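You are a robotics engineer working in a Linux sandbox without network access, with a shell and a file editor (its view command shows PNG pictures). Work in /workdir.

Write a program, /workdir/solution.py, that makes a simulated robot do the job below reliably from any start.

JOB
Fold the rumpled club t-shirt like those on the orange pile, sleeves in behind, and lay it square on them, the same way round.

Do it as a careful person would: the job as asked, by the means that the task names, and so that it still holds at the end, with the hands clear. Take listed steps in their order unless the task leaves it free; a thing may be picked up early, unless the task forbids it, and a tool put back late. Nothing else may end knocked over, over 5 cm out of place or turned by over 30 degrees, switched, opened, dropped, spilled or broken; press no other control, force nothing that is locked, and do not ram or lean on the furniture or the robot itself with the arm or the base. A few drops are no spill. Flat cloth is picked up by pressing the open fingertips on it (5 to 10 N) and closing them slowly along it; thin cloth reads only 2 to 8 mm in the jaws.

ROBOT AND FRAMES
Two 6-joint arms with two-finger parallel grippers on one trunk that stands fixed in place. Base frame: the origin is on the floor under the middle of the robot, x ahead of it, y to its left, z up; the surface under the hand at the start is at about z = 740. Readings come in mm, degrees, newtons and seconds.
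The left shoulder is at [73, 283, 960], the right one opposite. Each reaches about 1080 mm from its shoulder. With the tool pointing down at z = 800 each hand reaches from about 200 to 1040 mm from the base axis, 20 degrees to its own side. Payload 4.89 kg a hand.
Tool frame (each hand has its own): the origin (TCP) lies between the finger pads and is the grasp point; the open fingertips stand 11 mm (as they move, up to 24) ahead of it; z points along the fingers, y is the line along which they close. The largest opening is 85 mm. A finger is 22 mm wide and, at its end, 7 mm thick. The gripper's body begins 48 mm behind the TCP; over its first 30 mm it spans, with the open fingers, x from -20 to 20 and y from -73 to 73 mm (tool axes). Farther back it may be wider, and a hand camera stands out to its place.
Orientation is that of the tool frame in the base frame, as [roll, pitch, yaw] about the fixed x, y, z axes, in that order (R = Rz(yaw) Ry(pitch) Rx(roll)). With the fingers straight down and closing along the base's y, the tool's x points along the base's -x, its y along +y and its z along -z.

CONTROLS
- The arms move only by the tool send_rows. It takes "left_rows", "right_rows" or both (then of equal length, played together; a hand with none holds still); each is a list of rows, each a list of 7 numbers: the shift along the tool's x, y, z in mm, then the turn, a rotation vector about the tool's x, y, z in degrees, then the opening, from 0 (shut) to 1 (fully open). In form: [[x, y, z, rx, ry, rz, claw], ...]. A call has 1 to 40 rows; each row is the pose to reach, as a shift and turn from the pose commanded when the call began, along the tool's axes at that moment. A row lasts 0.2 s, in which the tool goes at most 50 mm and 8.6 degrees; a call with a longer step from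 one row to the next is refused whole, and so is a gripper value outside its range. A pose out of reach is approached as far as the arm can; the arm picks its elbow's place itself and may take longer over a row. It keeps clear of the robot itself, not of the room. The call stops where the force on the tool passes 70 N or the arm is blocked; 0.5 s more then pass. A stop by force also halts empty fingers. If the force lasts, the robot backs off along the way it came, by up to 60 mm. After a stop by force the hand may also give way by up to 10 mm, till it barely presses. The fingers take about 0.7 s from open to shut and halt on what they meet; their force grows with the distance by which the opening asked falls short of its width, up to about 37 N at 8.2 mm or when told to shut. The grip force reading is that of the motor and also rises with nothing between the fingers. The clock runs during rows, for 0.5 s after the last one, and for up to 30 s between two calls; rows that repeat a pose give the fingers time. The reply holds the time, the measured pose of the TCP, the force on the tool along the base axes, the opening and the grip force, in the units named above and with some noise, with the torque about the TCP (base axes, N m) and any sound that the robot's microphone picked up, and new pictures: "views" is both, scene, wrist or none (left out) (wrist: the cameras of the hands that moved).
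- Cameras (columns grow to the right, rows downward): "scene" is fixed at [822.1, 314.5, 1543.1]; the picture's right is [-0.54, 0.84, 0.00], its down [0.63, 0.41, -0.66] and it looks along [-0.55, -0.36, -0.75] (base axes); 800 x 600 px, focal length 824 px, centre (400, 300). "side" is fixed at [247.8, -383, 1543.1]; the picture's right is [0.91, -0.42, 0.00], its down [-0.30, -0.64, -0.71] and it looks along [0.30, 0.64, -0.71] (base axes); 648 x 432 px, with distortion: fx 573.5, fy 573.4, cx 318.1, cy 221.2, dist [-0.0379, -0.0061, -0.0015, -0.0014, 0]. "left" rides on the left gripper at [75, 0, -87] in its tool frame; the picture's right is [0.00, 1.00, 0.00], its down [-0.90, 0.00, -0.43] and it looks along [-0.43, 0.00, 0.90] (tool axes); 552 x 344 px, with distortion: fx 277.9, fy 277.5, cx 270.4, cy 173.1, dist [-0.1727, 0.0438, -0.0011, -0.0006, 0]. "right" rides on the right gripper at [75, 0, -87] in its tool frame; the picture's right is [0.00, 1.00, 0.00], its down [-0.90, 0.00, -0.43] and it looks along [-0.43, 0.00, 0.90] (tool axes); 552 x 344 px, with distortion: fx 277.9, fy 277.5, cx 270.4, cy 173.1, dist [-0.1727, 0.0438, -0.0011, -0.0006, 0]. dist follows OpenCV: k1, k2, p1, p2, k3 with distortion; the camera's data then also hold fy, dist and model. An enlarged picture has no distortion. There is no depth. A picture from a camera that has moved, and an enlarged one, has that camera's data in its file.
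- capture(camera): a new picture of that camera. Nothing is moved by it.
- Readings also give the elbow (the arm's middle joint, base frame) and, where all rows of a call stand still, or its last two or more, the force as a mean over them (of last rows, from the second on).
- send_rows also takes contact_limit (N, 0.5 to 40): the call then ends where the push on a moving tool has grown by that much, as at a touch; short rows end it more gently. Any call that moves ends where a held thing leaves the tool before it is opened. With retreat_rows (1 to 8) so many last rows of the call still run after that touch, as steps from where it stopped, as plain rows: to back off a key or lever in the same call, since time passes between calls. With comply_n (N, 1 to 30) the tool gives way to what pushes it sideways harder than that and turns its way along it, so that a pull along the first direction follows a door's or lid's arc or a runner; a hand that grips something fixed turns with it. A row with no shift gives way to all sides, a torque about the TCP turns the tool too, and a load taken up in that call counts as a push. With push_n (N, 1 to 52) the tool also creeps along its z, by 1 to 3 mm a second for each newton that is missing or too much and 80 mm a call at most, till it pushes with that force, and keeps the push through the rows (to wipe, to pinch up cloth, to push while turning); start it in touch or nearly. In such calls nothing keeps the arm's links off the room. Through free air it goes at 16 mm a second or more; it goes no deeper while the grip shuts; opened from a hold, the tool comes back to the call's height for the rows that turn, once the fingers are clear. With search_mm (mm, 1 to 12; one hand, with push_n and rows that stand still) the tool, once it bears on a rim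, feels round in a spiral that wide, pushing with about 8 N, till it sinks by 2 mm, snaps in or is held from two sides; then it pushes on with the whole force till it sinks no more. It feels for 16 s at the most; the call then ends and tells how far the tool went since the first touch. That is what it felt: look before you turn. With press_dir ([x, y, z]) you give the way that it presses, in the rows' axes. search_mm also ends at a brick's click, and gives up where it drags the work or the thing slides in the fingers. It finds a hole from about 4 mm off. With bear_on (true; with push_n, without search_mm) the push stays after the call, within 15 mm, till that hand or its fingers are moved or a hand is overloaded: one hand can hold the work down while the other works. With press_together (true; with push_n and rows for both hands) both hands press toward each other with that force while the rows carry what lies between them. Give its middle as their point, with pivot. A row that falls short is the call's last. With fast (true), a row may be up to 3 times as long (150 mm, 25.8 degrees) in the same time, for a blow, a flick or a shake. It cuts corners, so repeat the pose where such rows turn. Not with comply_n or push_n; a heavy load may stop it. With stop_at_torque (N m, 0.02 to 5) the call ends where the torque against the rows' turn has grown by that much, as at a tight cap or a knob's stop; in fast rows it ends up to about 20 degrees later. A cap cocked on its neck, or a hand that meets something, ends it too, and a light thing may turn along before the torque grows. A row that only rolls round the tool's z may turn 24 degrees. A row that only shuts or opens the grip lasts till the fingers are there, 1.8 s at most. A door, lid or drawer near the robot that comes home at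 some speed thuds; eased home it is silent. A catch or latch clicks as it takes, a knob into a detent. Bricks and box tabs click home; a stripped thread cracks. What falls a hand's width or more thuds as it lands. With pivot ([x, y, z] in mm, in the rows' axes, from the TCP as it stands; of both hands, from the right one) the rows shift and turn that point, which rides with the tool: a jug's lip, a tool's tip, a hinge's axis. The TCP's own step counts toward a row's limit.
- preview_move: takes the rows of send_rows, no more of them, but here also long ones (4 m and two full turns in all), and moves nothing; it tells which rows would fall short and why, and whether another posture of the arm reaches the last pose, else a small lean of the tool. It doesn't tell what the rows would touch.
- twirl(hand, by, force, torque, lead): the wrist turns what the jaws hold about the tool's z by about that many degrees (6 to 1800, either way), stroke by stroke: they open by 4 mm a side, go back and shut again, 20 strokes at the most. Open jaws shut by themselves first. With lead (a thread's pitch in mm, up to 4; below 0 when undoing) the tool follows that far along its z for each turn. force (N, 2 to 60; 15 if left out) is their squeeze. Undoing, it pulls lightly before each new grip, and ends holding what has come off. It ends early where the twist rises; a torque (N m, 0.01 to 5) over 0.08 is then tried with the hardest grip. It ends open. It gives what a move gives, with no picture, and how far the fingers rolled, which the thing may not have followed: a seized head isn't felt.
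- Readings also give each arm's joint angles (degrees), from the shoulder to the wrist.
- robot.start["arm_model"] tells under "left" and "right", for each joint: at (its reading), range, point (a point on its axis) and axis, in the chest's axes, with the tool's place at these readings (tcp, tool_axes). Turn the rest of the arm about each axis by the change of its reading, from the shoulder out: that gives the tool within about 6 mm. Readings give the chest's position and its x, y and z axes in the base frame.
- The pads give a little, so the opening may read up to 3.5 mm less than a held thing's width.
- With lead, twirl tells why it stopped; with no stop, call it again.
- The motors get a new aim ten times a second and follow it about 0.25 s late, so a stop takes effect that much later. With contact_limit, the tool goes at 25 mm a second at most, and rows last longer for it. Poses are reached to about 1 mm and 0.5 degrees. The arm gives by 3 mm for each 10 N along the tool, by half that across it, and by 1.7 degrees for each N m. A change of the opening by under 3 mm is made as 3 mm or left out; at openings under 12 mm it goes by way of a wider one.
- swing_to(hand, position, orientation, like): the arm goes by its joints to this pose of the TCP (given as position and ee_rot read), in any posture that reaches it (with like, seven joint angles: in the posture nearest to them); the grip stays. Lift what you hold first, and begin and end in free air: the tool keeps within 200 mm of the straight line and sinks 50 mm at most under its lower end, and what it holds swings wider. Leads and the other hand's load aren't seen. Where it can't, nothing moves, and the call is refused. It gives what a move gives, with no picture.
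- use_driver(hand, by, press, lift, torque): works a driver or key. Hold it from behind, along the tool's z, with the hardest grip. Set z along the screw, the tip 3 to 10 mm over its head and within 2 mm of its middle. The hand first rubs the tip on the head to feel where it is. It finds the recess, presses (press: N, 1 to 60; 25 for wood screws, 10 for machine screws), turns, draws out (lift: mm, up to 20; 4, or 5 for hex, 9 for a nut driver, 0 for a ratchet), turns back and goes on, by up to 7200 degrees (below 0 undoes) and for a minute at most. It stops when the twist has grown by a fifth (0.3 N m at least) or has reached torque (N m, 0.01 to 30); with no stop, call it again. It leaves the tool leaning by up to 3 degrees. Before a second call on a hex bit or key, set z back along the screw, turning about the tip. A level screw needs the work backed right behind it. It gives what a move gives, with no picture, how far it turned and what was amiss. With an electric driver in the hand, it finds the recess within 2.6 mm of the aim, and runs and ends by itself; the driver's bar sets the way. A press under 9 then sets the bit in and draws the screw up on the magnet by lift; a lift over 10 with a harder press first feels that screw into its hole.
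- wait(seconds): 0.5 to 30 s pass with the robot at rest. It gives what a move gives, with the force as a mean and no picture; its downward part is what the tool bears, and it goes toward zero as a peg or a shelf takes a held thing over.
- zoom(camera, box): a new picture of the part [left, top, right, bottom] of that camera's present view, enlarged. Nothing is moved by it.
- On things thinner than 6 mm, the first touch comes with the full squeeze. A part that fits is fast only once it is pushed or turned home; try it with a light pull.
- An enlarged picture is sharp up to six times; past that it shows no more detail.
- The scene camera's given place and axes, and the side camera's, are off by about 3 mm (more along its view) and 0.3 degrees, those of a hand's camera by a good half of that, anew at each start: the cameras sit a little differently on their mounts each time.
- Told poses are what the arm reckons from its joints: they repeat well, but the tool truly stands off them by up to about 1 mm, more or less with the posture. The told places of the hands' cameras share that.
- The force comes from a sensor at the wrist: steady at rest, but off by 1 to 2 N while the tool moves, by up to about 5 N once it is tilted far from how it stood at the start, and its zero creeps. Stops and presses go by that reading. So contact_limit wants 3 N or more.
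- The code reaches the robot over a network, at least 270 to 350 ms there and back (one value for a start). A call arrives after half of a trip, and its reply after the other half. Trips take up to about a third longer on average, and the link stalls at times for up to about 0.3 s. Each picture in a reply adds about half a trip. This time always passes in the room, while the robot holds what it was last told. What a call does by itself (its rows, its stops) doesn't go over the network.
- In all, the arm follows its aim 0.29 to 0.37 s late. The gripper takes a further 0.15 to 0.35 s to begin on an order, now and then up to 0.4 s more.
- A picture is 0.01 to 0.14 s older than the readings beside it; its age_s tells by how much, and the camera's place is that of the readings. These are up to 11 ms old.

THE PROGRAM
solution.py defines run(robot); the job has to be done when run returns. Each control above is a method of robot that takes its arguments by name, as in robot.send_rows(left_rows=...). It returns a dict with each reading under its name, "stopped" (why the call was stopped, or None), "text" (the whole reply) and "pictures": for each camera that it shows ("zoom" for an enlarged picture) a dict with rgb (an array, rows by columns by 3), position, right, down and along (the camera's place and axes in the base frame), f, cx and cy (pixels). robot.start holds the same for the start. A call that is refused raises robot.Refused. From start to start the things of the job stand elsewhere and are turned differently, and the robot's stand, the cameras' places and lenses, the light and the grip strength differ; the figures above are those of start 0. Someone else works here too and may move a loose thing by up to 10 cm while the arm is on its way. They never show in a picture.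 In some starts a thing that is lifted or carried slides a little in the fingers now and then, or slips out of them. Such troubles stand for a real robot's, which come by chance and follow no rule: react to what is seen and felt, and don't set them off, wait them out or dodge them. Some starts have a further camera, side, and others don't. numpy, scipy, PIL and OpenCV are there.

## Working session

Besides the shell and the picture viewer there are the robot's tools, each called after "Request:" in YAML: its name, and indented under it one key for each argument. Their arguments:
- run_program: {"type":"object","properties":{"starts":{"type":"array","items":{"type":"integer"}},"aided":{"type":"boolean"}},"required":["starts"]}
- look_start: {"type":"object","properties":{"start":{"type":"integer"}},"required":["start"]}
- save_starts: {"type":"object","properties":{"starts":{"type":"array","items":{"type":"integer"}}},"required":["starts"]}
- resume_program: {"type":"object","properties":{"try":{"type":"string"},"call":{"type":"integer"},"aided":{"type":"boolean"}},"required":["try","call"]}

Start 0 reads:
t: 0.0
left_position: [529.1, 328.5, 1103.7]
left_ee_rot: [-180.0, 0.0, -180.0]
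left_force: [0.0, 0.0, 0.0]
left_torque: [0.0, 0.0, 0.0]
left_width: 85.3
left_gripper_force: 0.1
left_joint angles: [-5.2, -4.2, 0.0, 99.8, 95.5, 90.0, -5.2]
left_elbow: [30.0, 410.0, 1383.9]
right_position: [537.7, -159.3, 1059.5]
right_ee_rot: [-180.0, 0.0, 180.0]
right_force: [0.0, 0.0, 0.0]
right_torque: [0.0, 0.0, 0.0]
right_width: 85.3
right_gripper_force: 0.1
right_joint angles: [14.4, 5.9, 0.0, 96.0, 102.0, 90.0, 14.4]
right_elbow: [100.9, -401.9, 1382.8]
chest position: [-0.0, 0.0, 959.9]
chest axes: [[1.0, 0.0, 0.0], [0.0, 1.0, 0.0], [0.0, 0.0, 1.0]]
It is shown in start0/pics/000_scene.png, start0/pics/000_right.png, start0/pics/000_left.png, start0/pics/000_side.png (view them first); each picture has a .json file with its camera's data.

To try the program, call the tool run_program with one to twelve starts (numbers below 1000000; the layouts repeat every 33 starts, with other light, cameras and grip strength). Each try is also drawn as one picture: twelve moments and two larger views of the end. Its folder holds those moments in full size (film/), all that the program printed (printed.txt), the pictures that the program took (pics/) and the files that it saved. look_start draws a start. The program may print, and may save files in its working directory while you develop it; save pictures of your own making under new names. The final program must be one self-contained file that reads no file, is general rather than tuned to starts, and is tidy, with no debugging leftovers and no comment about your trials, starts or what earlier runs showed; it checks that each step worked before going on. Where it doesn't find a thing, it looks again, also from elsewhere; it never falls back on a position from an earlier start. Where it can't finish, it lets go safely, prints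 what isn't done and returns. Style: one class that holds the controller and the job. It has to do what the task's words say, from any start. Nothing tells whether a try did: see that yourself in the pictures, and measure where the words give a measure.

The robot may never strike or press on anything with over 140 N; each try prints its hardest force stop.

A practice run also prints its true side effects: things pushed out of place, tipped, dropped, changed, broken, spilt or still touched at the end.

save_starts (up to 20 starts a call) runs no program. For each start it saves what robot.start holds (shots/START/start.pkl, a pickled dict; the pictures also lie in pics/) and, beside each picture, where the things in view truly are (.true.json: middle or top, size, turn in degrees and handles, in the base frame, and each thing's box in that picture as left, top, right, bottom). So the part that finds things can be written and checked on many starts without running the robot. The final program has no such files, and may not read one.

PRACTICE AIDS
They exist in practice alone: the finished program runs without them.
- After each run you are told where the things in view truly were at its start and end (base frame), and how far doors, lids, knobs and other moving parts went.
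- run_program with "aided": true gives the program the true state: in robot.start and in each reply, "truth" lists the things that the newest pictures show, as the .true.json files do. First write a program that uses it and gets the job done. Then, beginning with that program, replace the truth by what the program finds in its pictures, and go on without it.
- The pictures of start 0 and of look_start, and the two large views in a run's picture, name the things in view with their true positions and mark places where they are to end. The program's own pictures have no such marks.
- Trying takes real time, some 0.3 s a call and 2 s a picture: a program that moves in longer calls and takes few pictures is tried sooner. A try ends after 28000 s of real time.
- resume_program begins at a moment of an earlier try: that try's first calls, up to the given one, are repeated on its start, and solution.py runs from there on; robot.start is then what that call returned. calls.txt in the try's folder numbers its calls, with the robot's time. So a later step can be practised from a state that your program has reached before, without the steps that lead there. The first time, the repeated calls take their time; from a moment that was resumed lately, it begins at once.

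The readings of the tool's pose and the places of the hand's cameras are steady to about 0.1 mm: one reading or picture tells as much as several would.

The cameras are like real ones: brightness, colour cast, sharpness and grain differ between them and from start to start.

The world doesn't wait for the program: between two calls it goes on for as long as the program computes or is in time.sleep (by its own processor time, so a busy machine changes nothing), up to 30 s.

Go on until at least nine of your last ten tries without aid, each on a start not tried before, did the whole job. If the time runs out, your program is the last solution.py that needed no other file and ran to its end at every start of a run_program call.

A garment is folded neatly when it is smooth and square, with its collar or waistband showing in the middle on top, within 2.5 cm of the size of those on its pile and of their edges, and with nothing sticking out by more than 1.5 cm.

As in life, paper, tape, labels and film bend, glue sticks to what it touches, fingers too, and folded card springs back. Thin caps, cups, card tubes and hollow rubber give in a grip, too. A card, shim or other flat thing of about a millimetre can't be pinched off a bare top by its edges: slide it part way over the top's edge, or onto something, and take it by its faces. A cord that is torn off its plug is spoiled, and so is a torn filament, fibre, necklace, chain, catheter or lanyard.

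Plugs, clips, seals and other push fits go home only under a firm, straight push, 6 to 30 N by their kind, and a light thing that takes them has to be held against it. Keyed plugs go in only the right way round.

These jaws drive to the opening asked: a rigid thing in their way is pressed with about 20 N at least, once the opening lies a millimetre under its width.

```bash
cd /workdir; ls -laR . | head -50; nproc; free -g; python3 -c "import numpy, scipy, cv2, PIL; print(numpy.__version__, scipy.__version__, cv2.__version__, PIL.__version__)"; pip list 2>/dev/null
```

```text
.:
total 16
drwxr-xr-x  4 agent agent 4096 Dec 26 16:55 .
drwxr-xr-x 22 root  root  4096 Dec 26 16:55 ..
drwxr-xr-x  2 agent agent 4096 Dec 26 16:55 pics
drwxr-xr-x  3 agent agent 4096 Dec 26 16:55 start0

./pics:
total 8
drwxr-xr-x 2 agent agent 4096 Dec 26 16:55 .
drwxr-xr-x 4 agent agent 4096 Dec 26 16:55 ..

./start0:
total 12
drwxr-xr-x 3 agent agent 4096 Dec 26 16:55 .
drwxr-xr-x 4 agent agent 4096 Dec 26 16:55 ..
drwxr-xr-x 2 agent agent 4096 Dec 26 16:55 pics

./start0/pics:
total 1472
drwxr-xr-x 2 agent agent   4096 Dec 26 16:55 .
drwxr-xr-x 3 agent agent   4096 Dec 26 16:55 ..
-rw-r--r-- 1 agent agent    273 Jan  1  1970 000_left.json
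-rw-r--r-- 1 agent agent 234784 Jan  1  1970 000_left.png
-rw-r--r-- 1 agent agent    274 Jan  1  1970 000_right.json
-rw-r--r-- 1 agent agent 221682 Jan  1  1970 000_right.png
-rw-r--r-- 1 agent agent    194 Jan  1  1970 000_scene.json
-rw-r--r-- 1 agent agent 633274 Jan  1  1970 000_scene.png
-rw-r--r-- 1 agent agent    278 Jan  1  1970 000_side.json
-rw-r--r-- 1 agent agent 384823 Jan  1  1970 000_side.png
2
               total        used        free      shared  buff/cache   available
Mem:               3           0           3           0           0           3
Swap:              0           0           0
2.3.5 1.16.1 4.12.0 12.3.0
```

View /workdir/start0/pics/000_scene.png

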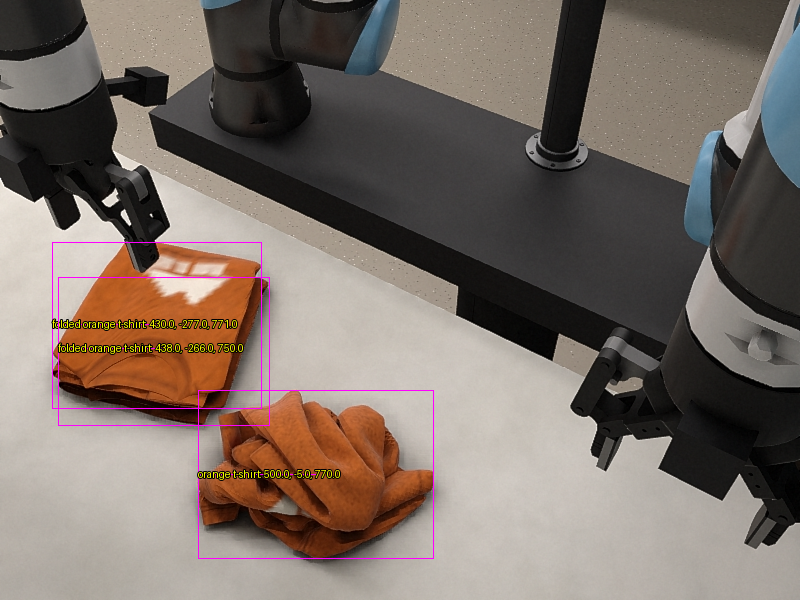

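View /workdir/start0/pics/000_side.png

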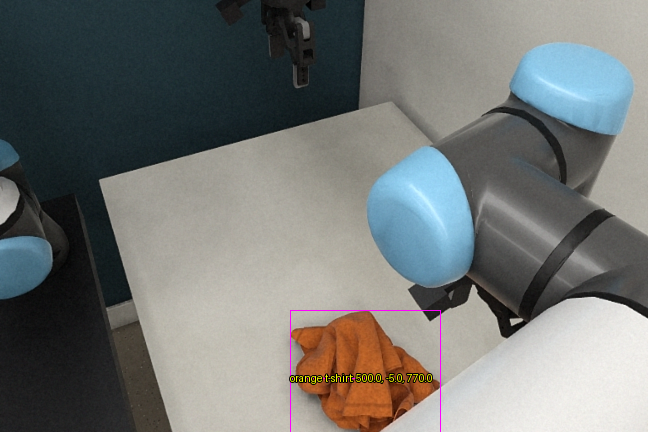

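View /workdir/start0/pics/000_left.png

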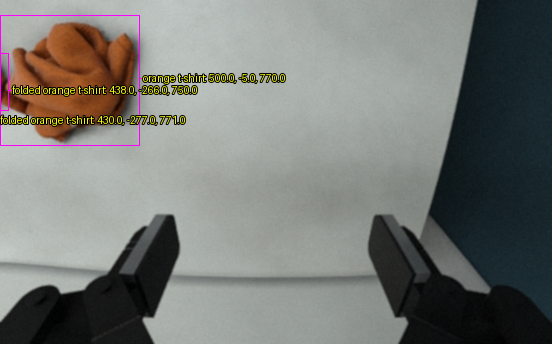

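View /workdir/start0/pics/000_right.png

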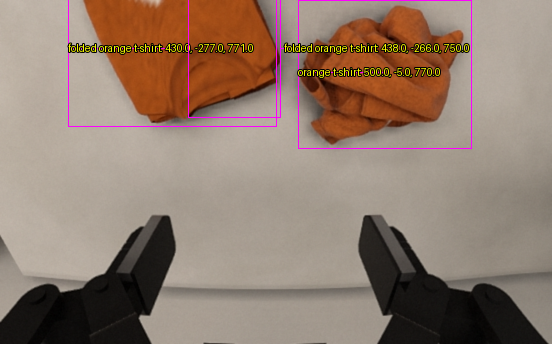

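Request:
save_starts:
  starts: [0,1,2,3,4,5,6,7,8,9,10,11,12,13,14,15,16,17,18,19]

```text
shots/0: start.pkl, pics/000_scene.true.json, pics/000_right.true.json, pics/000_left.true.json, pics/000_side.true.json
shots/1: start.pkl, pics/000_scene.true.json, pics/000_right.true.json, pics/000_left.true.json, pics/000_side.true.json
shots/2: start.pkl, pics/000_scene.true.json, pics/000_right.true.json, pics/000_left.true.json, pics/000_side.true.json
shots/3: start.pkl, pics/000_scene.true.json, pics/000_right.true.json, pics/000_left.true.json, pics/000_side.true.json
shots/4: start.pkl, pics/000_scene.true.json, pics/000_right.true.json, pics/000_left.true.json, pics/000_side.true.json
shots/5: start.pkl, pics/000_scene.true.json, pics/000_right.true.json, pics/000_left.true.json, pics/000_side.true.json
shots/6: start.pkl, pics/000_scene.true.json, pics/000_right.true.json, pics/000_left.true.json, pics/000_side.true.json
shots/7: start.pkl, pics/000_scene.true.json, pics/000_right.true.json, pics/000_left.true.json, pics/000_side.true.json
shots/8: start.pkl, pics/000_scene.true.json, pics/000_right.true.json, pics/000_left.true.json, pics/000_side.true.json
shots/9: start.pkl, pics/000_scene.true.json, pics/000_right.true.json, pics/000_left.true.json, pics/000_side.true.json
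shots/10: start.pkl, pics/000_scene.true.json, pics/000_right.true.json, pics/000_left.true.json, pics/000_side.true.json
shots/11: start.pkl, pics/000_scene.true.json, pics/000_right.true.json, pics/000_left.true.json, pics/000_side.true.json
shots/12: start.pkl, pics/000_scene.true.json, pics/000_right.true.json, pics/000_left.true.json, pics/000_side.true.json
shots/13: start.pkl, pics/000_scene.true.json, pics/000_right.true.json, pics/000_left.true.json, pics/000_side.true.json
shots/14: start.pkl, pics/000_scene.true.json, pics/000_right.true.json, pics/000_left.true.json, pics/000_side.true.json
shots/15: start.pkl, pics/000_scene.true.json, pics/000_right.true.json, pics/000_left.true.json, pics/000_side.true.json
shots/16: start.pkl, pics/000_scene.true.json, pics/000_right.true.json, pics/000_left.true.json, pics/000_side.true.json
shots/17: start.pkl, pics/000_scene.true.json, pics/000_right.true.json, pics/000_left.true.json, pics/000_side.true.json
shots/18: start.pkl, pics/000_scene.true.json, pics/000_right.true.json, pics/000_left.true.json, pics/000_side.true.json
shots/19: start.pkl, pics/000_scene.true.json, pics/000_right.true.json, pics/000_left.true.json, pics/000_side.true.json
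```

```bash
cd /workdir; cat start0/pics/*.json; ls -R shots | head -40
```

```text
{"position": [454.0, 328.3, 1191.8], "right": [0.0001, 1.0, 0.0017], "down": [0.9028, -0.0008, 0.4301], "along": [0.4301, 0.0015, -0.9028], "f": 277.9, "cx": 270.4, "cy": 173.1, "fy": 277.5, "dist": [-0.1727, 0.0438, -0.0011, -0.0006, 0], "model": "radial", "age_s": 0.019}{"position": [463.4, -159.1, 1146.7], "right": [0.0007, 1.0, 0.0023], "down": [0.9022, -0.0016, 0.4313], "along": [0.4313, 0.0019, -0.9022], "f": 277.9, "cx": 270.4, "cy": 173.1, "fy": 277.5, "dist": [-0.1727, 0.0438, -0.0011, -0.0006, 0], "model": "radial", "age_s": 0.028}{"position": [822.1, 314.5, 1543.1], "right": [-0.5445, 0.8388, 0.0], "down": [0.6324, 0.4105, -0.6569], "along": [-0.551, -0.3576, -0.754], "f": 824.2, "cx": 400.0, "cy": 300.0, "age_s": 0.085}{"position": [247.8, -383.0, 1543.1], "right": [0.9076, -0.4199, 0.0], "down": [-0.2967, -0.6413, -0.7076], "along": [0.2971, 0.6422, -0.7066], "f": 573.5, "cx": 318.1, "cy": 221.2, "fy": 573.4, "dist": [-0.0379, -0.0061, -0.0015, -0.0014, 0], "model": "radial", "age_s": 0.081}shots:
0
1
10
11
12
13
14
15
16
17
18
19
2
3
4
5
6
7
8
9

shots/0:
pics
start.pkl

shots/0/pics:
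000_left.json
000_left.png
000_left.true.json
000_right.json
000_right.png
000_right.true.json
000_scene.json
000_scene.png
000_scene.true.json
000_side.json
000_side.png
000_side.true.json
```

```bash
cd /workdir; cat shots/0/pics/000_scene.true.json; python3 -c "
import pickle
s=pickle.load(open('shots/0/start.pkl','rb'))
for k,v in s.items():
    if k=='pictures':
        for c,p in v.items(): print(c,{a:(b if a!='rgb' else b.shape) for a,b in p.items()})
    else: print(k,v)
"
python3 -c "
import cv2, numpy as np
for cam,sz in (('scene',(400,300)),):
    ims=[cv2.resize(cv2.imread(f'shots/{i}/pics/000_{cam}.png'),sz,interpolation=cv2.INTER_AREA) for i in range(20)]
    for i,im in enumerate(ims): cv2.putText(im,str(i),(5,25),0,0.8,(0,255,0),2)
    cv2.imwrite(f'pics/m_{cam}.png',np.vstack([np.hstack(ims[r*4:r*4+4]) for r in range(5)]))
"
```

```text
{"time_s": 0.0, "things": [{"name": "orange t-shirt", "centre": [500.0, -5.0, 770.0], "corners": [[427.0, 107.0, 755.0], [470.0, -107.0, 753.0], [604.0, -62.0, 746.0], [520.0, 93.0, 749.0]], "top_z": 828.0, "own_corners": [[428.0, 30.0, 742.0], [484.0, -31.0, 745.0], [472.0, -87.0, 741.0], [463.0, 93.0, 741.0]], "lies_open": 0.17, "neck": [592.0, -48.0, 749.0], "box": [198, 390, 433, 558]}, {"name": "folded orange t-shirt", "centre": [430.0, -277.0, 771.0], "size": [215.0, 244.0, 21.0], "yaw": -68.0, "tilt": 0, "foot_top_z": [761.0, 781.0], "box": [52, 242, 261, 408]}, {"name": "folded orange t-shirt", "centre": [438.0, -266.0, 750.0], "size": [215.0, 244.0, 21.0], "yaw": -71.0, "tilt": 0, "foot_top_z": [738.0, 762.0], "box": [58, 277, 269, 425]}]}stopped None
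text t: 0.0
left_position: [529.1, 328.5, 1103.7]
left_ee_rot: [-180.0, 0.0, -180.0]
left_force: [0.0, 0.0, 0.0]
left_torque: [0.0, 0.0, 0.0]
left_width: 85.3
left_gripper_force: 0.1
left_joint angles: [-5.2, -4.2, 0.0, 99.8, 95.5, 90.0, -5.2]
left_elbow: [30.0, 410.0, 1383.9]
right_position: [537.7, -159.3, 1059.5]
right_ee_rot: [-180.0, 0.0, 180.0]
right_force: [0.0, 0.0, 0.0]
right_torque: [0.0, 0.0, 0.0]
right_width: 85.3
right_gripper_force: 0.1
right_joint angles: [14.4, 5.9, 0.0, 96.0, 102.0, 90.0, 14.4]
right_elbow: [100.9, -401.9, 1382.8]
chest position: [-0.0, 0.0, 959.9]
chest axes: [[1.0, 0.0, 0.0], [0.0, 1.0, 0.0], [0.0, 0.0, 1.0]]
t 0.0
left_position [529.1, 328.5, 1103.7]
left_ee_rot [-180.0, 0.0, -180.0]
left_force [0.0, 0.0, 0.0]
left_torque [0.0, 0.0, 0.0]
left_width 85.3
left_gripper_force 0.1
left_joint angles [-5.2, -4.2, 0.0, 99.8, 95.5, 90.0, -5.2]
left_elbow [30.0, 410.0, 1383.9]
right_position [537.7, -159.3, 1059.5]
right_ee_rot [-180.0, 0.0, 180.0]
right_force [0.0, 0.0, 0.0]
right_torque [0.0, 0.0, 0.0]
right_width 85.3
right_gripper_force 0.1
right_joint angles [14.4, 5.9, 0.0, 96.0, 102.0, 90.0, 14.4]
right_elbow [100.9, -401.9, 1382.8]
chest position [-0.0, 0.0, 959.9]
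chest axes [[1.0, 0.0, 0.0], [0.0, 1.0, 0.0], [0.0, 0.0, 1.0]]
scene {'position': array([ 822.1,  314.5, 1543.1]), 'right': array([-0.5445,  0.8388,  0.    ]), 'down': array([ 0.6324,  0.4105, -0.6569]), 'along': array([-0.551 , -0.3576, -0.754 ]), 'f': 824.2, 'cx': 400.0, 'cy': 300.0, 'age_s': 0.085, 'rgb': (600, 800, 3)}
right {'position': array([ 463.4, -159.1, 1146.7]), 'right': array([7.0e-04, 1.0e+00, 2.3e-03]), 'down': array([ 0.9022, -0.0016,  0.4313]), 'along': array([ 0.4313,  0.0019, -0.9022]), 'f': 277.9, 'cx': 270.4, 'cy': 173.1, 'fy': 277.5, 'dist': array([-0.1727,  0.0438, -0.0011, -0.0006,  0.    ]), 'model': 'radial', 'age_s': 0.028, 'rgb': (344, 552, 3)}
left {'position': array([ 454. ,  328.3, 1191.8]), 'right': array([1.0e-04, 1.0e+00, 1.7e-03]), 'down': array([ 9.028e-01, -8.000e-04,  4.301e-01]), 'along': array([ 0.4301,  0.0015, -0.9028]), 'f': 277.9, 'cx': 270.4, 'cy': 173.1, 'fy': 277.5, 'dist': array([-0.1727,  0.0438, -0.0011, -0.0006,  0.    ]), 'model': 'radial', 'age_s': 0.019, 'rgb': (344, 552, 3)}
side {'position': array([ 247.8, -383. , 1543.1]), 'right': array([ 0.9076, -0.4199,  0.    ]), 'down': array([-0.2967, -0.6413, -0.7076]), 'along': array([ 0.2971,  0.6422, -0.7066]), 'f': 573.5, 'cx': 318.1, 'cy': 221.2, 'fy': 573.4, 'dist': array([-0.0379, -0.0061, -0.0015, -0.0014,  0.    ]), 'model': 'radial', 'age_s': 0.081, 'rgb': (432, 648, 3)}
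arm_model {'left': {'at': [-5.23, -4.19, 0.0, 99.76, 95.52, 89.99, -5.23], 'range': [[-170.0, 170.0], [-95.0, 112.0], [0.0, 0.0], [2.0, 164.0], [-66.0, 273.0], [-170.0, 170.0], [-175.0, 175.0]], 'point': [[60.0, 420.0, 0.0], [72.6, 282.6, 0.0], [72.6, 282.6, 0.0], [29.7, 410.2, 423.9], [418.2, 445.8, 385.9], [429.8, 319.3, 385.9], [529.3, 328.4, 285.8]], 'axis': [[0.0, 0.0, -1.0], [-0.0912, 0.9958, 0.0], [0.0, 0.0, 0.0], [-0.0912, 0.9958, 0.0], [0.0912, -0.9958, 0.0], [0.9958, 0.0912, -0.0007], [0.0007, 0.0002, 1.0]], 'slides': [False, False, False, False, False, False, False], 'tcp': [529.2, 328.4, 143.7], 'tool_axes': [[-1.0, 0.0, 0.0007], [0.0, 1.0, -0.0002], [-0.0007, -0.0002, -1.0]]}, 'right': {'at': [14.37, 5.94, 0.0, 96.02, 102.01, 89.97, 14.4], 'range': [[-170.0, 170.0], [-95.0, 112.0], [0.0, 0.0], [2.0, 164.0], [-66.0, 273.0], [-170.0, 170.0], [-175.0, 175.0]], 'point': [[60.0, -420.0, 0.0], [25.8, -286.3, 0.0], [25.8, -286.3, 0.0], [100.9, -402.3, 422.7], [472.4, -307.2, 341.5], [440.9, -184.1, 341.5], [537.8, -159.2, 241.6]], 'axis': [[0.0, 0.0, 1.0], [-0.2481, 0.9687, 0.0], [0.0, 0.0, 0.0], [-0.2481, 0.9687, 0.0], [0.2481, -0.9687, 0.0], [-0.9687, -0.2481, -0.0008], [0.0007, 0.0006, -1.0]], 'slides': [False, False, False, False, False, False, False], 'tcp': [537.9, -159.2, 99.5], 'tool_axes': [[-1.0, 0.0005, -0.0007], [0.0005, 1.0, 0.0006], [0.0007, 0.0006, -1.0]]}}
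```

View /workdir/pics/m_scene.png

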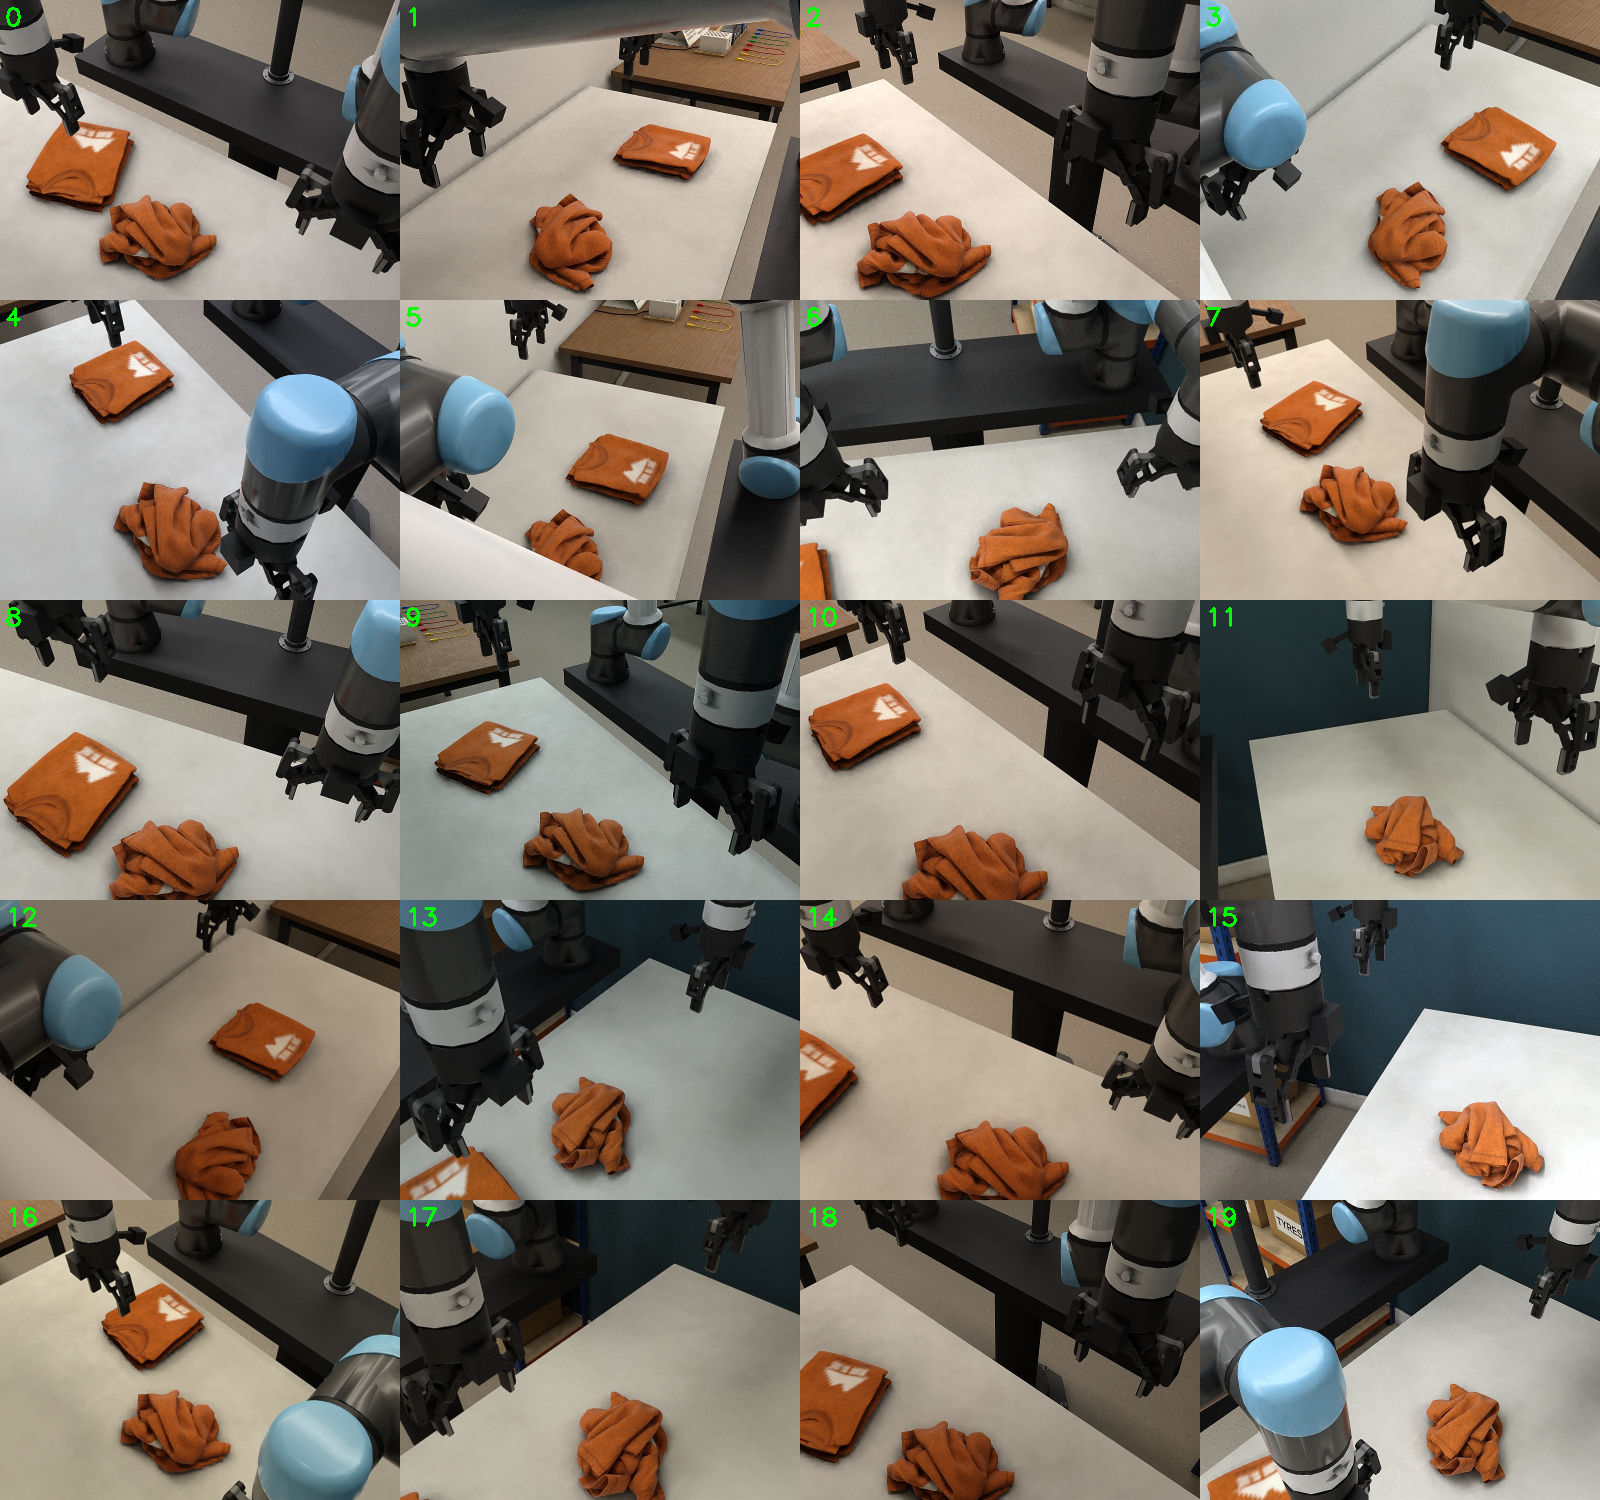

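```bash
cd /workdir; python3 -c "
import pickle,json,glob,numpy as np
for i in range(20):
    s=pickle.load(open(f'shots/{i}/start.pkl','rb'))
    th={}
    for f in glob.glob(f'shots/{i}/pics/*.true.json'):
        for t in json.load(open(f))['things']:
            th[(t['name'],tuple(t['centre']) if 'centre' in t else None)]=t
    print(i,list(s['pictures'].keys()),s['pictures']['scene']['position'],s['pictures']['scene']['f'],s['left_position'],s['right_position'],s['chest position'])
    for k,t in th.items():
        print('    ',{a:b for a,b in t.items() if a not in('box','corners','tilt')})
"
python3 -c "
import cv2, numpy as np
for cam,sz in (('right',(414,258)),('left',(414,258))):
    ims=[cv2.resize(cv2.imread(f'shots/{i}/pics/000_{cam}.png'),sz,interpolation=cv2.INTER_AREA) for i in range(20)]
    for i,im in enumerate(ims): cv2.putText(im,str(i),(5,25),0,0.8,(0,255,0),2)
    cv2.imwrite(f'pics/m_{cam}.png',np.vstack([np.hstack(ims[r*4:r*4+4]) for r in range(5)]))
"
```

```text
0 ['scene', 'right', 'left', 'side'] [ 822.1  314.5 1543.1] 824.2 [529.1, 328.5, 1103.7] [537.7, -159.3, 1059.5] [-0.0, 0.0, 959.9]
     {'name': 'orange t-shirt', 'centre': [500.0, -5.0, 770.0], 'top_z': 828.0, 'own_corners': [[428.0, 30.0, 742.0], [484.0, -31.0, 745.0], [472.0, -87.0, 741.0], [463.0, 93.0, 741.0]], 'lies_open': 0.17, 'neck': [592.0, -48.0, 749.0]}
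     {'name': 'folded orange t-shirt', 'centre': [430.0, -277.0, 771.0], 'size': [215.0, 244.0, 21.0], 'yaw': -68.0, 'foot_top_z': [761.0, 781.0]}
     {'name': 'folded orange t-shirt', 'centre': [438.0, -266.0, 750.0], 'size': [215.0, 244.0, 21.0], 'yaw': -71.0, 'foot_top_z': [738.0, 762.0]}
1 ['scene', 'right', 'left', 'side'] [ 178.9  616.  1367.5] 824.2 [589.8, 267.9, 1045.9] [514.6, -222.4, 1053.1] [-0.0, 0.0, 960.0]
     {'name': 'orange t-shirt', 'centre': [534.0, 68.0, 770.0], 'top_z': 828.0, 'own_corners': [[454.0, 78.0, 742.0], [526.0, 38.0, 745.0], [533.0, -19.0, 741.0], [467.0, 149.0, 741.0]], 'lies_open': 0.18, 'neck': [635.0, 57.0, 749.0]}
     {'name': 'folded orange t-shirt', 'centre': [477.0, -376.0, 771.0], 'size': [215.0, 244.0, 21.0], 'yaw': -89.0, 'foot_top_z': [761.0, 781.0]}
     {'name': 'folded orange t-shirt', 'centre': [486.0, -372.0, 750.0], 'size': [215.0, 244.0, 21.0], 'yaw': -91.0, 'foot_top_z': [738.0, 762.0]}
2 ['scene', 'right', 'left', 'side'] [ 880.5  666.7 1374.3] 824.2 [548.1, 456.1, 1040.1] [558.6, -49.5, 1024.6] [0.0, -0.0, 960.1]
     {'name': 'orange t-shirt', 'centre': [665.0, 166.0, 770.0], 'top_z': 828.0, 'own_corners': [[584.0, 167.0, 742.0], [661.0, 135.0, 745.0], [674.0, 80.0, 741.0], [589.0, 239.0, 741.0]], 'lies_open': 0.18, 'neck': [766.0, 166.0, 749.0]}
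     {'name': 'folded orange t-shirt', 'centre': [682.0, -155.0, 771.0], 'size': [215.0, 244.0, 21.0], 'yaw': -85.0, 'foot_top_z': [761.0, 781.0]}
     {'name': 'folded orange t-shirt', 'centre': [694.0, -147.0, 750.0], 'size': [215.0, 244.0, 21.0], 'yaw': -87.0, 'foot_top_z': [738.0, 762.0]}
3 ['scene', 'right', 'left', 'side'] [ 217.1  320.8 1546.4] 824.2 [606.9, 137.9, 1039.6] [544.6, -335.3, 1051.8] [-0.0, 0.0, 960.1]
     {'name': 'orange t-shirt', 'centre': [486.0, -82.0, 770.0], 'top_z': 828.0, 'own_corners': [[408.0, -63.0, 742.0], [476.0, -111.0, 745.0], [477.0, -167.0, 741.0], [428.0, 6.0, 741.0]], 'lies_open': 0.17, 'neck': [586.0, -103.0, 749.0]}
     {'name': 'folded orange t-shirt', 'centre': [437.0, -427.0, 771.0], 'size': [215.0, 244.0, 21.0], 'yaw': -98.0, 'foot_top_z': [761.0, 781.0]}
     {'name': 'folded orange t-shirt', 'centre': [447.0, -431.0, 750.0], 'size': [215.0, 244.0, 21.0], 'yaw': -101.0, 'foot_top_z': [738.0, 762.0]}
4 ['scene', 'right', 'left', 'side'] [ 801.1  415.1 1508.7] 822.7 [630.0, 282.4, 1002.7] [590.2, -256.7, 1024.6] [-0.1, 0.1, 960.1]
     {'name': 'orange t-shirt', 'centre': [645.0, 58.0, 770.0], 'top_z': 828.0, 'own_corners': [[579.0, 104.0, 742.0], [624.0, 35.0, 745.0], [604.0, -18.0, 741.0], [623.0, 161.0, 741.0]], 'lies_open': 0.18, 'neck': [729.0, 1.0, 749.0]}
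     {'name': 'folded orange t-shirt', 'centre': [527.0, -395.0, 771.0], 'size': [215.0, 244.0, 21.0], 'yaw': -82.0, 'foot_top_z': [761.0, 781.0]}
     {'name': 'folded orange t-shirt', 'centre': [539.0, -384.0, 750.0], 'size': [215.0, 244.0, 21.0], 'yaw': -85.0, 'foot_top_z': [738.0, 762.0]}
5 ['scene', 'right', 'left', 'side'] [ 199.3  431.1 1534.4] 824.2 [526.5, 192.3, 1085.4] [690.8, -389.7, 1065.5] [-0.0, 0.1, 960.0]
     {'name': 'orange t-shirt', 'centre': [471.0, -42.0, 770.0], 'top_z': 828.0, 'own_corners': [[394.0, -23.0, 742.0], [460.0, -71.0, 745.0], [460.0, -128.0, 741.0], [415.0, 46.0, 741.0]], 'lies_open': 0.18, 'neck': [570.0, -66.0, 749.0]}
     {'name': 'folded orange t-shirt', 'centre': [442.0, -366.0, 771.0], 'size': [215.0, 244.0, 21.0], 'yaw': -94.0, 'foot_top_z': [761.0, 781.0]}
     {'name': 'folded orange t-shirt', 'centre': [451.0, -367.0, 750.0], 'size': [215.0, 244.0, 21.0], 'yaw': -97.0, 'foot_top_z': [738.0, 762.0]}
6 ['scene', 'right', 'left', 'side'] [ 822.2   16.6 1561.2] 824.2 [529.6, 308.7, 1014.9] [538.4, -154.0, 1076.4] [0.1, -0.2, 959.8]
     {'name': 'orange t-shirt', 'centre': [510.0, 107.0, 770.0], 'top_z': 828.0, 'own_corners': [[430.0, 115.0, 742.0], [503.0, 76.0, 745.0], [511.0, 20.0, 741.0], [441.0, 186.0, 741.0]], 'lies_open': 0.17, 'neck': [611.0, 98.0, 749.0]}
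     {'name': 'folded orange t-shirt', 'centre': [550.0, -370.0, 771.0], 'size': [215.0, 244.0, 21.0], 'yaw': -80.0, 'foot_top_z': [761.0, 781.0]}
     {'name': 'folded orange t-shirt', 'centre': [561.0, -358.0, 750.0], 'size': [215.0, 244.0, 21.0], 'yaw': -83.0, 'foot_top_z': [738.0, 762.0]}
7 ['scene', 'right', 'left', 'side'] [ 756.1  536.8 1470.1] 824.2 [541.8, 321.2, 1046.6] [613.8, -241.0, 1009.2] [-0.2, -0.2, 960.1]
     {'name': 'orange t-shirt', 'centre': [518.0, -10.0, 770.0], 'top_z': 828.0, 'own_corners': [[446.0, 25.0, 742.0], [502.0, -36.0, 745.0], [490.0, -91.0, 741.0], [482.0, 88.0, 741.0]], 'lies_open': 0.18, 'neck': [610.0, -54.0, 749.0]}
     {'name': 'folded orange t-shirt', 'centre': [457.0, -344.0, 771.0], 'size': [215.0, 244.0, 21.0], 'yaw': -68.0, 'foot_top_z': [761.0, 781.0]}
     {'name': 'folded orange t-shirt', 'centre': [465.0, -334.0, 750.0], 'size': [215.0, 244.0, 21.0], 'yaw': -70.0, 'foot_top_z': [738.0, 762.0]}
8 ['scene', 'right', 'left', 'side'] [ 874.4  118.3 1495.8] 824.2 [535.4, 165.5, 1014.5] [509.0, -235.2, 1103.4] [0.2, 0.0, 960.0]
     {'name': 'orange t-shirt', 'centre': [607.0, -55.0, 770.0], 'top_z': 828.0, 'own_corners': [[532.0, -27.0, 742.0], [593.0, -82.0, 745.0], [587.0, -139.0, 741.0], [561.0, 40.0, 741.0]], 'lies_open': 0.18, 'neck': [703.0, -89.0, 749.0]}
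     {'name': 'folded orange t-shirt', 'centre': [530.0, -318.0, 771.0], 'size': [215.0, 244.0, 21.0], 'yaw': -100.0, 'foot_top_z': [761.0, 781.0]}
     {'name': 'folded orange t-shirt', 'centre': [540.0, -322.0, 750.0], 'size': [215.0, 244.0, 21.0], 'yaw': -102.0, 'foot_top_z': [738.0, 762.0]}
9 ['scene', 'right', 'left', 'side'] [ 799.2  676.2 1413.3] 824.2 [501.5, 450.9, 1062.7] [549.8, -109.2, 1082.6] [-0.2, 0.1, 960.0]
     {'name': 'orange t-shirt', 'centre': [523.0, 169.0, 770.0], 'top_z': 828.0, 'own_corners': [[445.0, 186.0, 742.0], [513.0, 139.0, 745.0], [515.0, 83.0, 741.0], [464.0, 255.0, 741.0]], 'lies_open': 0.18, 'neck': [623.0, 148.0, 749.0]}
     {'name': 'folded orange t-shirt', 'centre': [559.0, -252.0, 771.0], 'size': [215.0, 244.0, 21.0], 'yaw': -58.0, 'foot_top_z': [761.0, 781.0]}
     {'name': 'folded orange t-shirt', 'centre': [565.0, -244.0, 750.0], 'size': [215.0, 244.0, 21.0], 'yaw': -61.0, 'foot_top_z': [738.0, 762.0]}
10 ['scene', 'right', 'left', 'side'] [ 829.1  578.7 1401.4] 810.4 [455.2, 386.6, 1057.5] [560.0, -21.7, 1047.1] [-0.1, 0.1, 960.0]
     {'name': 'orange t-shirt', 'centre': [630.0, 278.0, 770.0], 'top_z': 828.0, 'own_corners': [[551.0, 289.0, 742.0], [623.0, 248.0, 745.0], [629.0, 191.0, 741.0], [565.0, 360.0, 741.0]], 'lies_open': 0.17, 'neck': [731.0, 265.0, 749.0]}
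     {'name': 'folded orange t-shirt', 'centre': [566.0, -214.0, 771.0], 'size': [215.0, 244.0, 21.0], 'yaw': -93.0, 'foot_top_z': [761.0, 781.0]}
     {'name': 'folded orange t-shirt', 'centre': [575.0, -214.0, 750.0], 'size': [215.0, 244.0, 21.0], 'yaw': -96.0, 'foot_top_z': [738.0, 762.0]}
11 ['scene', 'right', 'left', 'side'] [ 276.3 -695.1 1332.6] 824.2 [536.1, 164.2, 1025.9] [645.0, -296.5, 1066.6] [-0.1, -0.1, 960.0]
     {'name': 'orange t-shirt', 'centre': [552.0, -52.0, 770.0], 'top_z': 828.0, 'own_corners': [[489.0, -2.0, 742.0], [530.0, -74.0, 745.0], [506.0, -125.0, 741.0], [537.0, 52.0, 741.0]], 'lies_open': 0.18, 'neck': [632.0, -113.0, 749.0]}
     {'name': 'folded orange t-shirt', 'centre': [450.0, -385.0, 771.0], 'size': [215.0, 244.0, 21.0], 'yaw': -97.0, 'foot_top_z': [761.0, 781.0]}
     {'name': 'folded orange t-shirt', 'centre': [459.0, -388.0, 750.0], 'size': [215.0, 244.0, 21.0], 'yaw': -100.0, 'foot_top_z': [738.0, 762.0]}
12 ['scene', 'right', 'left', 'side'] [ 201.1  418.5 1590. ] 824.2 [578.5, 276.1, 1106.6] [691.0, -274.7, 1030.3] [0.1, -0.2, 960.1]
     {'name': 'orange t-shirt', 'centre': [429.0, 67.0, 770.0], 'top_z': 828.0, 'own_corners': [[366.0, 118.0, 742.0], [407.0, 45.0, 745.0], [383.0, -6.0, 741.0], [414.0, 171.0, 741.0]], 'lies_open': 0.18, 'neck': [509.0, 5.0, 749.0]}
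     {'name': 'folded orange t-shirt', 'centre': [541.0, -295.0, 771.0], 'size': [215.0, 244.0, 21.0], 'yaw': -88.0, 'foot_top_z': [761.0, 781.0]}
     {'name': 'folded orange t-shirt', 'centre': [550.0, -289.0, 750.0], 'size': [215.0, 244.0, 21.0], 'yaw': -91.0, 'foot_top_z': [738.0, 762.0]}
13 ['scene', 'right', 'left', 'side'] [ 824.5 -357.6 1483.8] 824.2 [590.4, 251.2, 1009.7] [561.6, -225.2, 1103.3] [-0.1, -0.1, 959.9]
     {'name': 'orange t-shirt', 'centre': [495.0, 17.0, 770.0], 'top_z': 828.0, 'own_corners': [[415.0, 26.0, 742.0], [488.0, -14.0, 745.0], [495.0, -70.0, 741.0], [427.0, 97.0, 741.0]], 'lies_open': 0.18, 'neck': [596.0, 6.0, 749.0]}
     {'name': 'folded orange t-shirt', 'centre': [437.0, -286.0, 771.0], 'size': [215.0, 244.0, 21.0], 'yaw': -100.0, 'foot_top_z': [761.0, 781.0]}
     {'name': 'folded orange t-shirt', 'centre': [447.0, -290.0, 750.0], 'size': [215.0, 244.0, 21.0], 'yaw': -102.0, 'foot_top_z': [738.0, 762.0]}
14 ['scene', 'right', 'left', 'side'] [ 872.9  340.8 1515.6] 824.2 [532.4, 385.9, 1005.4] [546.3, -127.4, 1011.9] [-0.0, -0.0, 960.0]
     {'name': 'orange t-shirt', 'centre': [614.0, 192.0, 770.0], 'top_z': 828.0, 'own_corners': [[542.0, 227.0, 742.0], [598.0, 166.0, 745.0], [586.0, 110.0, 741.0], [577.0, 290.0, 741.0]], 'lies_open': 0.18, 'neck': [707.0, 149.0, 749.0]}
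     {'name': 'folded orange t-shirt', 'centre': [671.0, -288.0, 771.0], 'size': [215.0, 244.0, 21.0], 'yaw': -95.0, 'foot_top_z': [761.0, 781.0]}
     {'name': 'folded orange t-shirt', 'centre': [680.0, -290.0, 750.0], 'size': [215.0, 244.0, 21.0], 'yaw': -97.0, 'foot_top_z': [738.0, 762.0]}
15 ['scene', 'right', 'left', 'side'] [ 802.2 -341.6 1404.7] 824.2 [455.8, 469.4, 1063.9] [560.8, -5.3, 1086.8] [-0.1, -0.1, 960.0]
     {'name': 'orange t-shirt', 'centre': [771.0, 313.0, 770.0], 'top_z': 828.0, 'own_corners': [[691.0, 304.0, 742.0], [771.0, 283.0, 745.0], [791.0, 230.0, 741.0], [686.0, 376.0, 741.0]], 'lies_open': 0.18, 'neck': [872.0, 327.0, 749.0]}
     {'name': 'folded orange t-shirt', 'centre': [696.0, -17.0, 771.0], 'size': [215.0, 244.0, 21.0], 'yaw': -66.0, 'foot_top_z': [761.0, 781.0]}
     {'name': 'folded orange t-shirt', 'centre': [704.0, -8.0, 750.0], 'size': [215.0, 244.0, 21.0], 'yaw': -68.0, 'foot_top_z': [738.0, 762.0]}
16 ['scene', 'right', 'left', 'side'] [ 809.6  351.1 1583. ] 824.2 [659.2, 319.4, 1023.7] [531.7, -177.1, 1039.9] [-0.2, 0.0, 960.0]
     {'name': 'orange t-shirt', 'centre': [542.0, -8.0, 770.0], 'top_z': 828.0, 'own_corners': [[471.0, 32.0, 742.0], [523.0, -33.0, 745.0], [508.0, -87.0, 741.0], [510.0, 93.0, 741.0]], 'lies_open': 0.17, 'neck': [631.0, -56.0, 749.0]}
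     {'name': 'folded orange t-shirt', 'centre': [361.0, -287.0, 771.0], 'size': [215.0, 244.0, 21.0], 'yaw': -90.0, 'foot_top_z': [761.0, 781.0]}
     {'name': 'folded orange t-shirt', 'centre': [370.0, -284.0, 750.0], 'size': [215.0, 244.0, 21.0], 'yaw': -93.0, 'foot_top_z': [738.0, 762.0]}
17 ['scene', 'right', 'left', 'side'] [ 889.7 -247.  1417.1] 824.2 [600.8, 428.3, 1015.5] [551.8, -98.5, 1019.7] [0.1, -0.1, 959.9]
     {'name': 'orange t-shirt', 'centre': [620.0, 114.0, 770.0], 'top_z': 828.0, 'own_corners': [[541.0, 127.0, 742.0], [612.0, 84.0, 745.0], [616.0, 28.0, 741.0], [557.0, 197.0, 741.0]], 'lies_open': 0.17, 'neck': [721.0, 99.0, 749.0]}
     {'name': 'folded orange t-shirt', 'centre': [504.0, -303.0, 771.0], 'size': [215.0, 244.0, 21.0], 'yaw': -103.0, 'foot_top_z': [761.0, 781.0]}
     {'name': 'folded orange t-shirt', 'centre': [514.0, -305.0, 750.0], 'size': [215.0, 244.0, 21.0], 'yaw': -106.0, 'foot_top_z': [738.0, 762.0]}
18 ['scene', 'right', 'left', 'side'] [ 856.6  672.2 1500.7] 818.0 [494.9, 547.7, 1087.2] [473.6, 39.5, 1081.5] [0.1, 0.0, 960.0]
     {'name': 'orange t-shirt', 'centre': [640.0, 340.0, 770.0], 'top_z': 828.0, 'own_corners': [[566.0, 371.0, 742.0], [625.0, 312.0, 745.0], [616.0, 257.0, 741.0], [598.0, 436.0, 741.0]], 'lies_open': 0.18, 'neck': [735.0, 301.0, 749.0]}
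     {'name': 'folded orange t-shirt', 'centre': [704.0, 29.0, 771.0], 'size': [215.0, 244.0, 21.0], 'yaw': -66.0, 'foot_top_z': [761.0, 781.0]}
     {'name': 'folded orange t-shirt', 'centre': [711.0, 37.0, 750.0], 'size': [215.0, 244.0, 21.0], 'yaw': -68.0, 'foot_top_z': [738.0, 762.0]}
19 ['scene', 'right', 'left', 'side'] [ 828.2 -417.  1535.2] 824.2 [621.9, 249.2, 1003.9] [632.5, -325.5, 1014.8] [0.0, 0.0, 959.9]
     {'name': 'orange t-shirt', 'centre': [608.0, 35.0, 770.0], 'top_z': 828.0, 'own_corners': [[529.0, 45.0, 742.0], [601.0, 5.0, 745.0], [607.0, -51.0, 741.0], [542.0, 116.0, 741.0]], 'lies_open': 0.18, 'neck': [709.0, 23.0, 749.0]}
     {'name': 'folded orange t-shirt', 'centre': [445.0, -349.0, 771.0], 'size': [215.0, 244.0, 21.0], 'yaw': -107.0, 'foot_top_z': [761.0, 781.0]}
     {'name': 'folded orange t-shirt', 'centre': [455.0, -349.0, 750.0], 'size': [215.0, 244.0, 21.0], 'yaw': -110.0, 'foot_top_z': [738.0, 762.0]}
```

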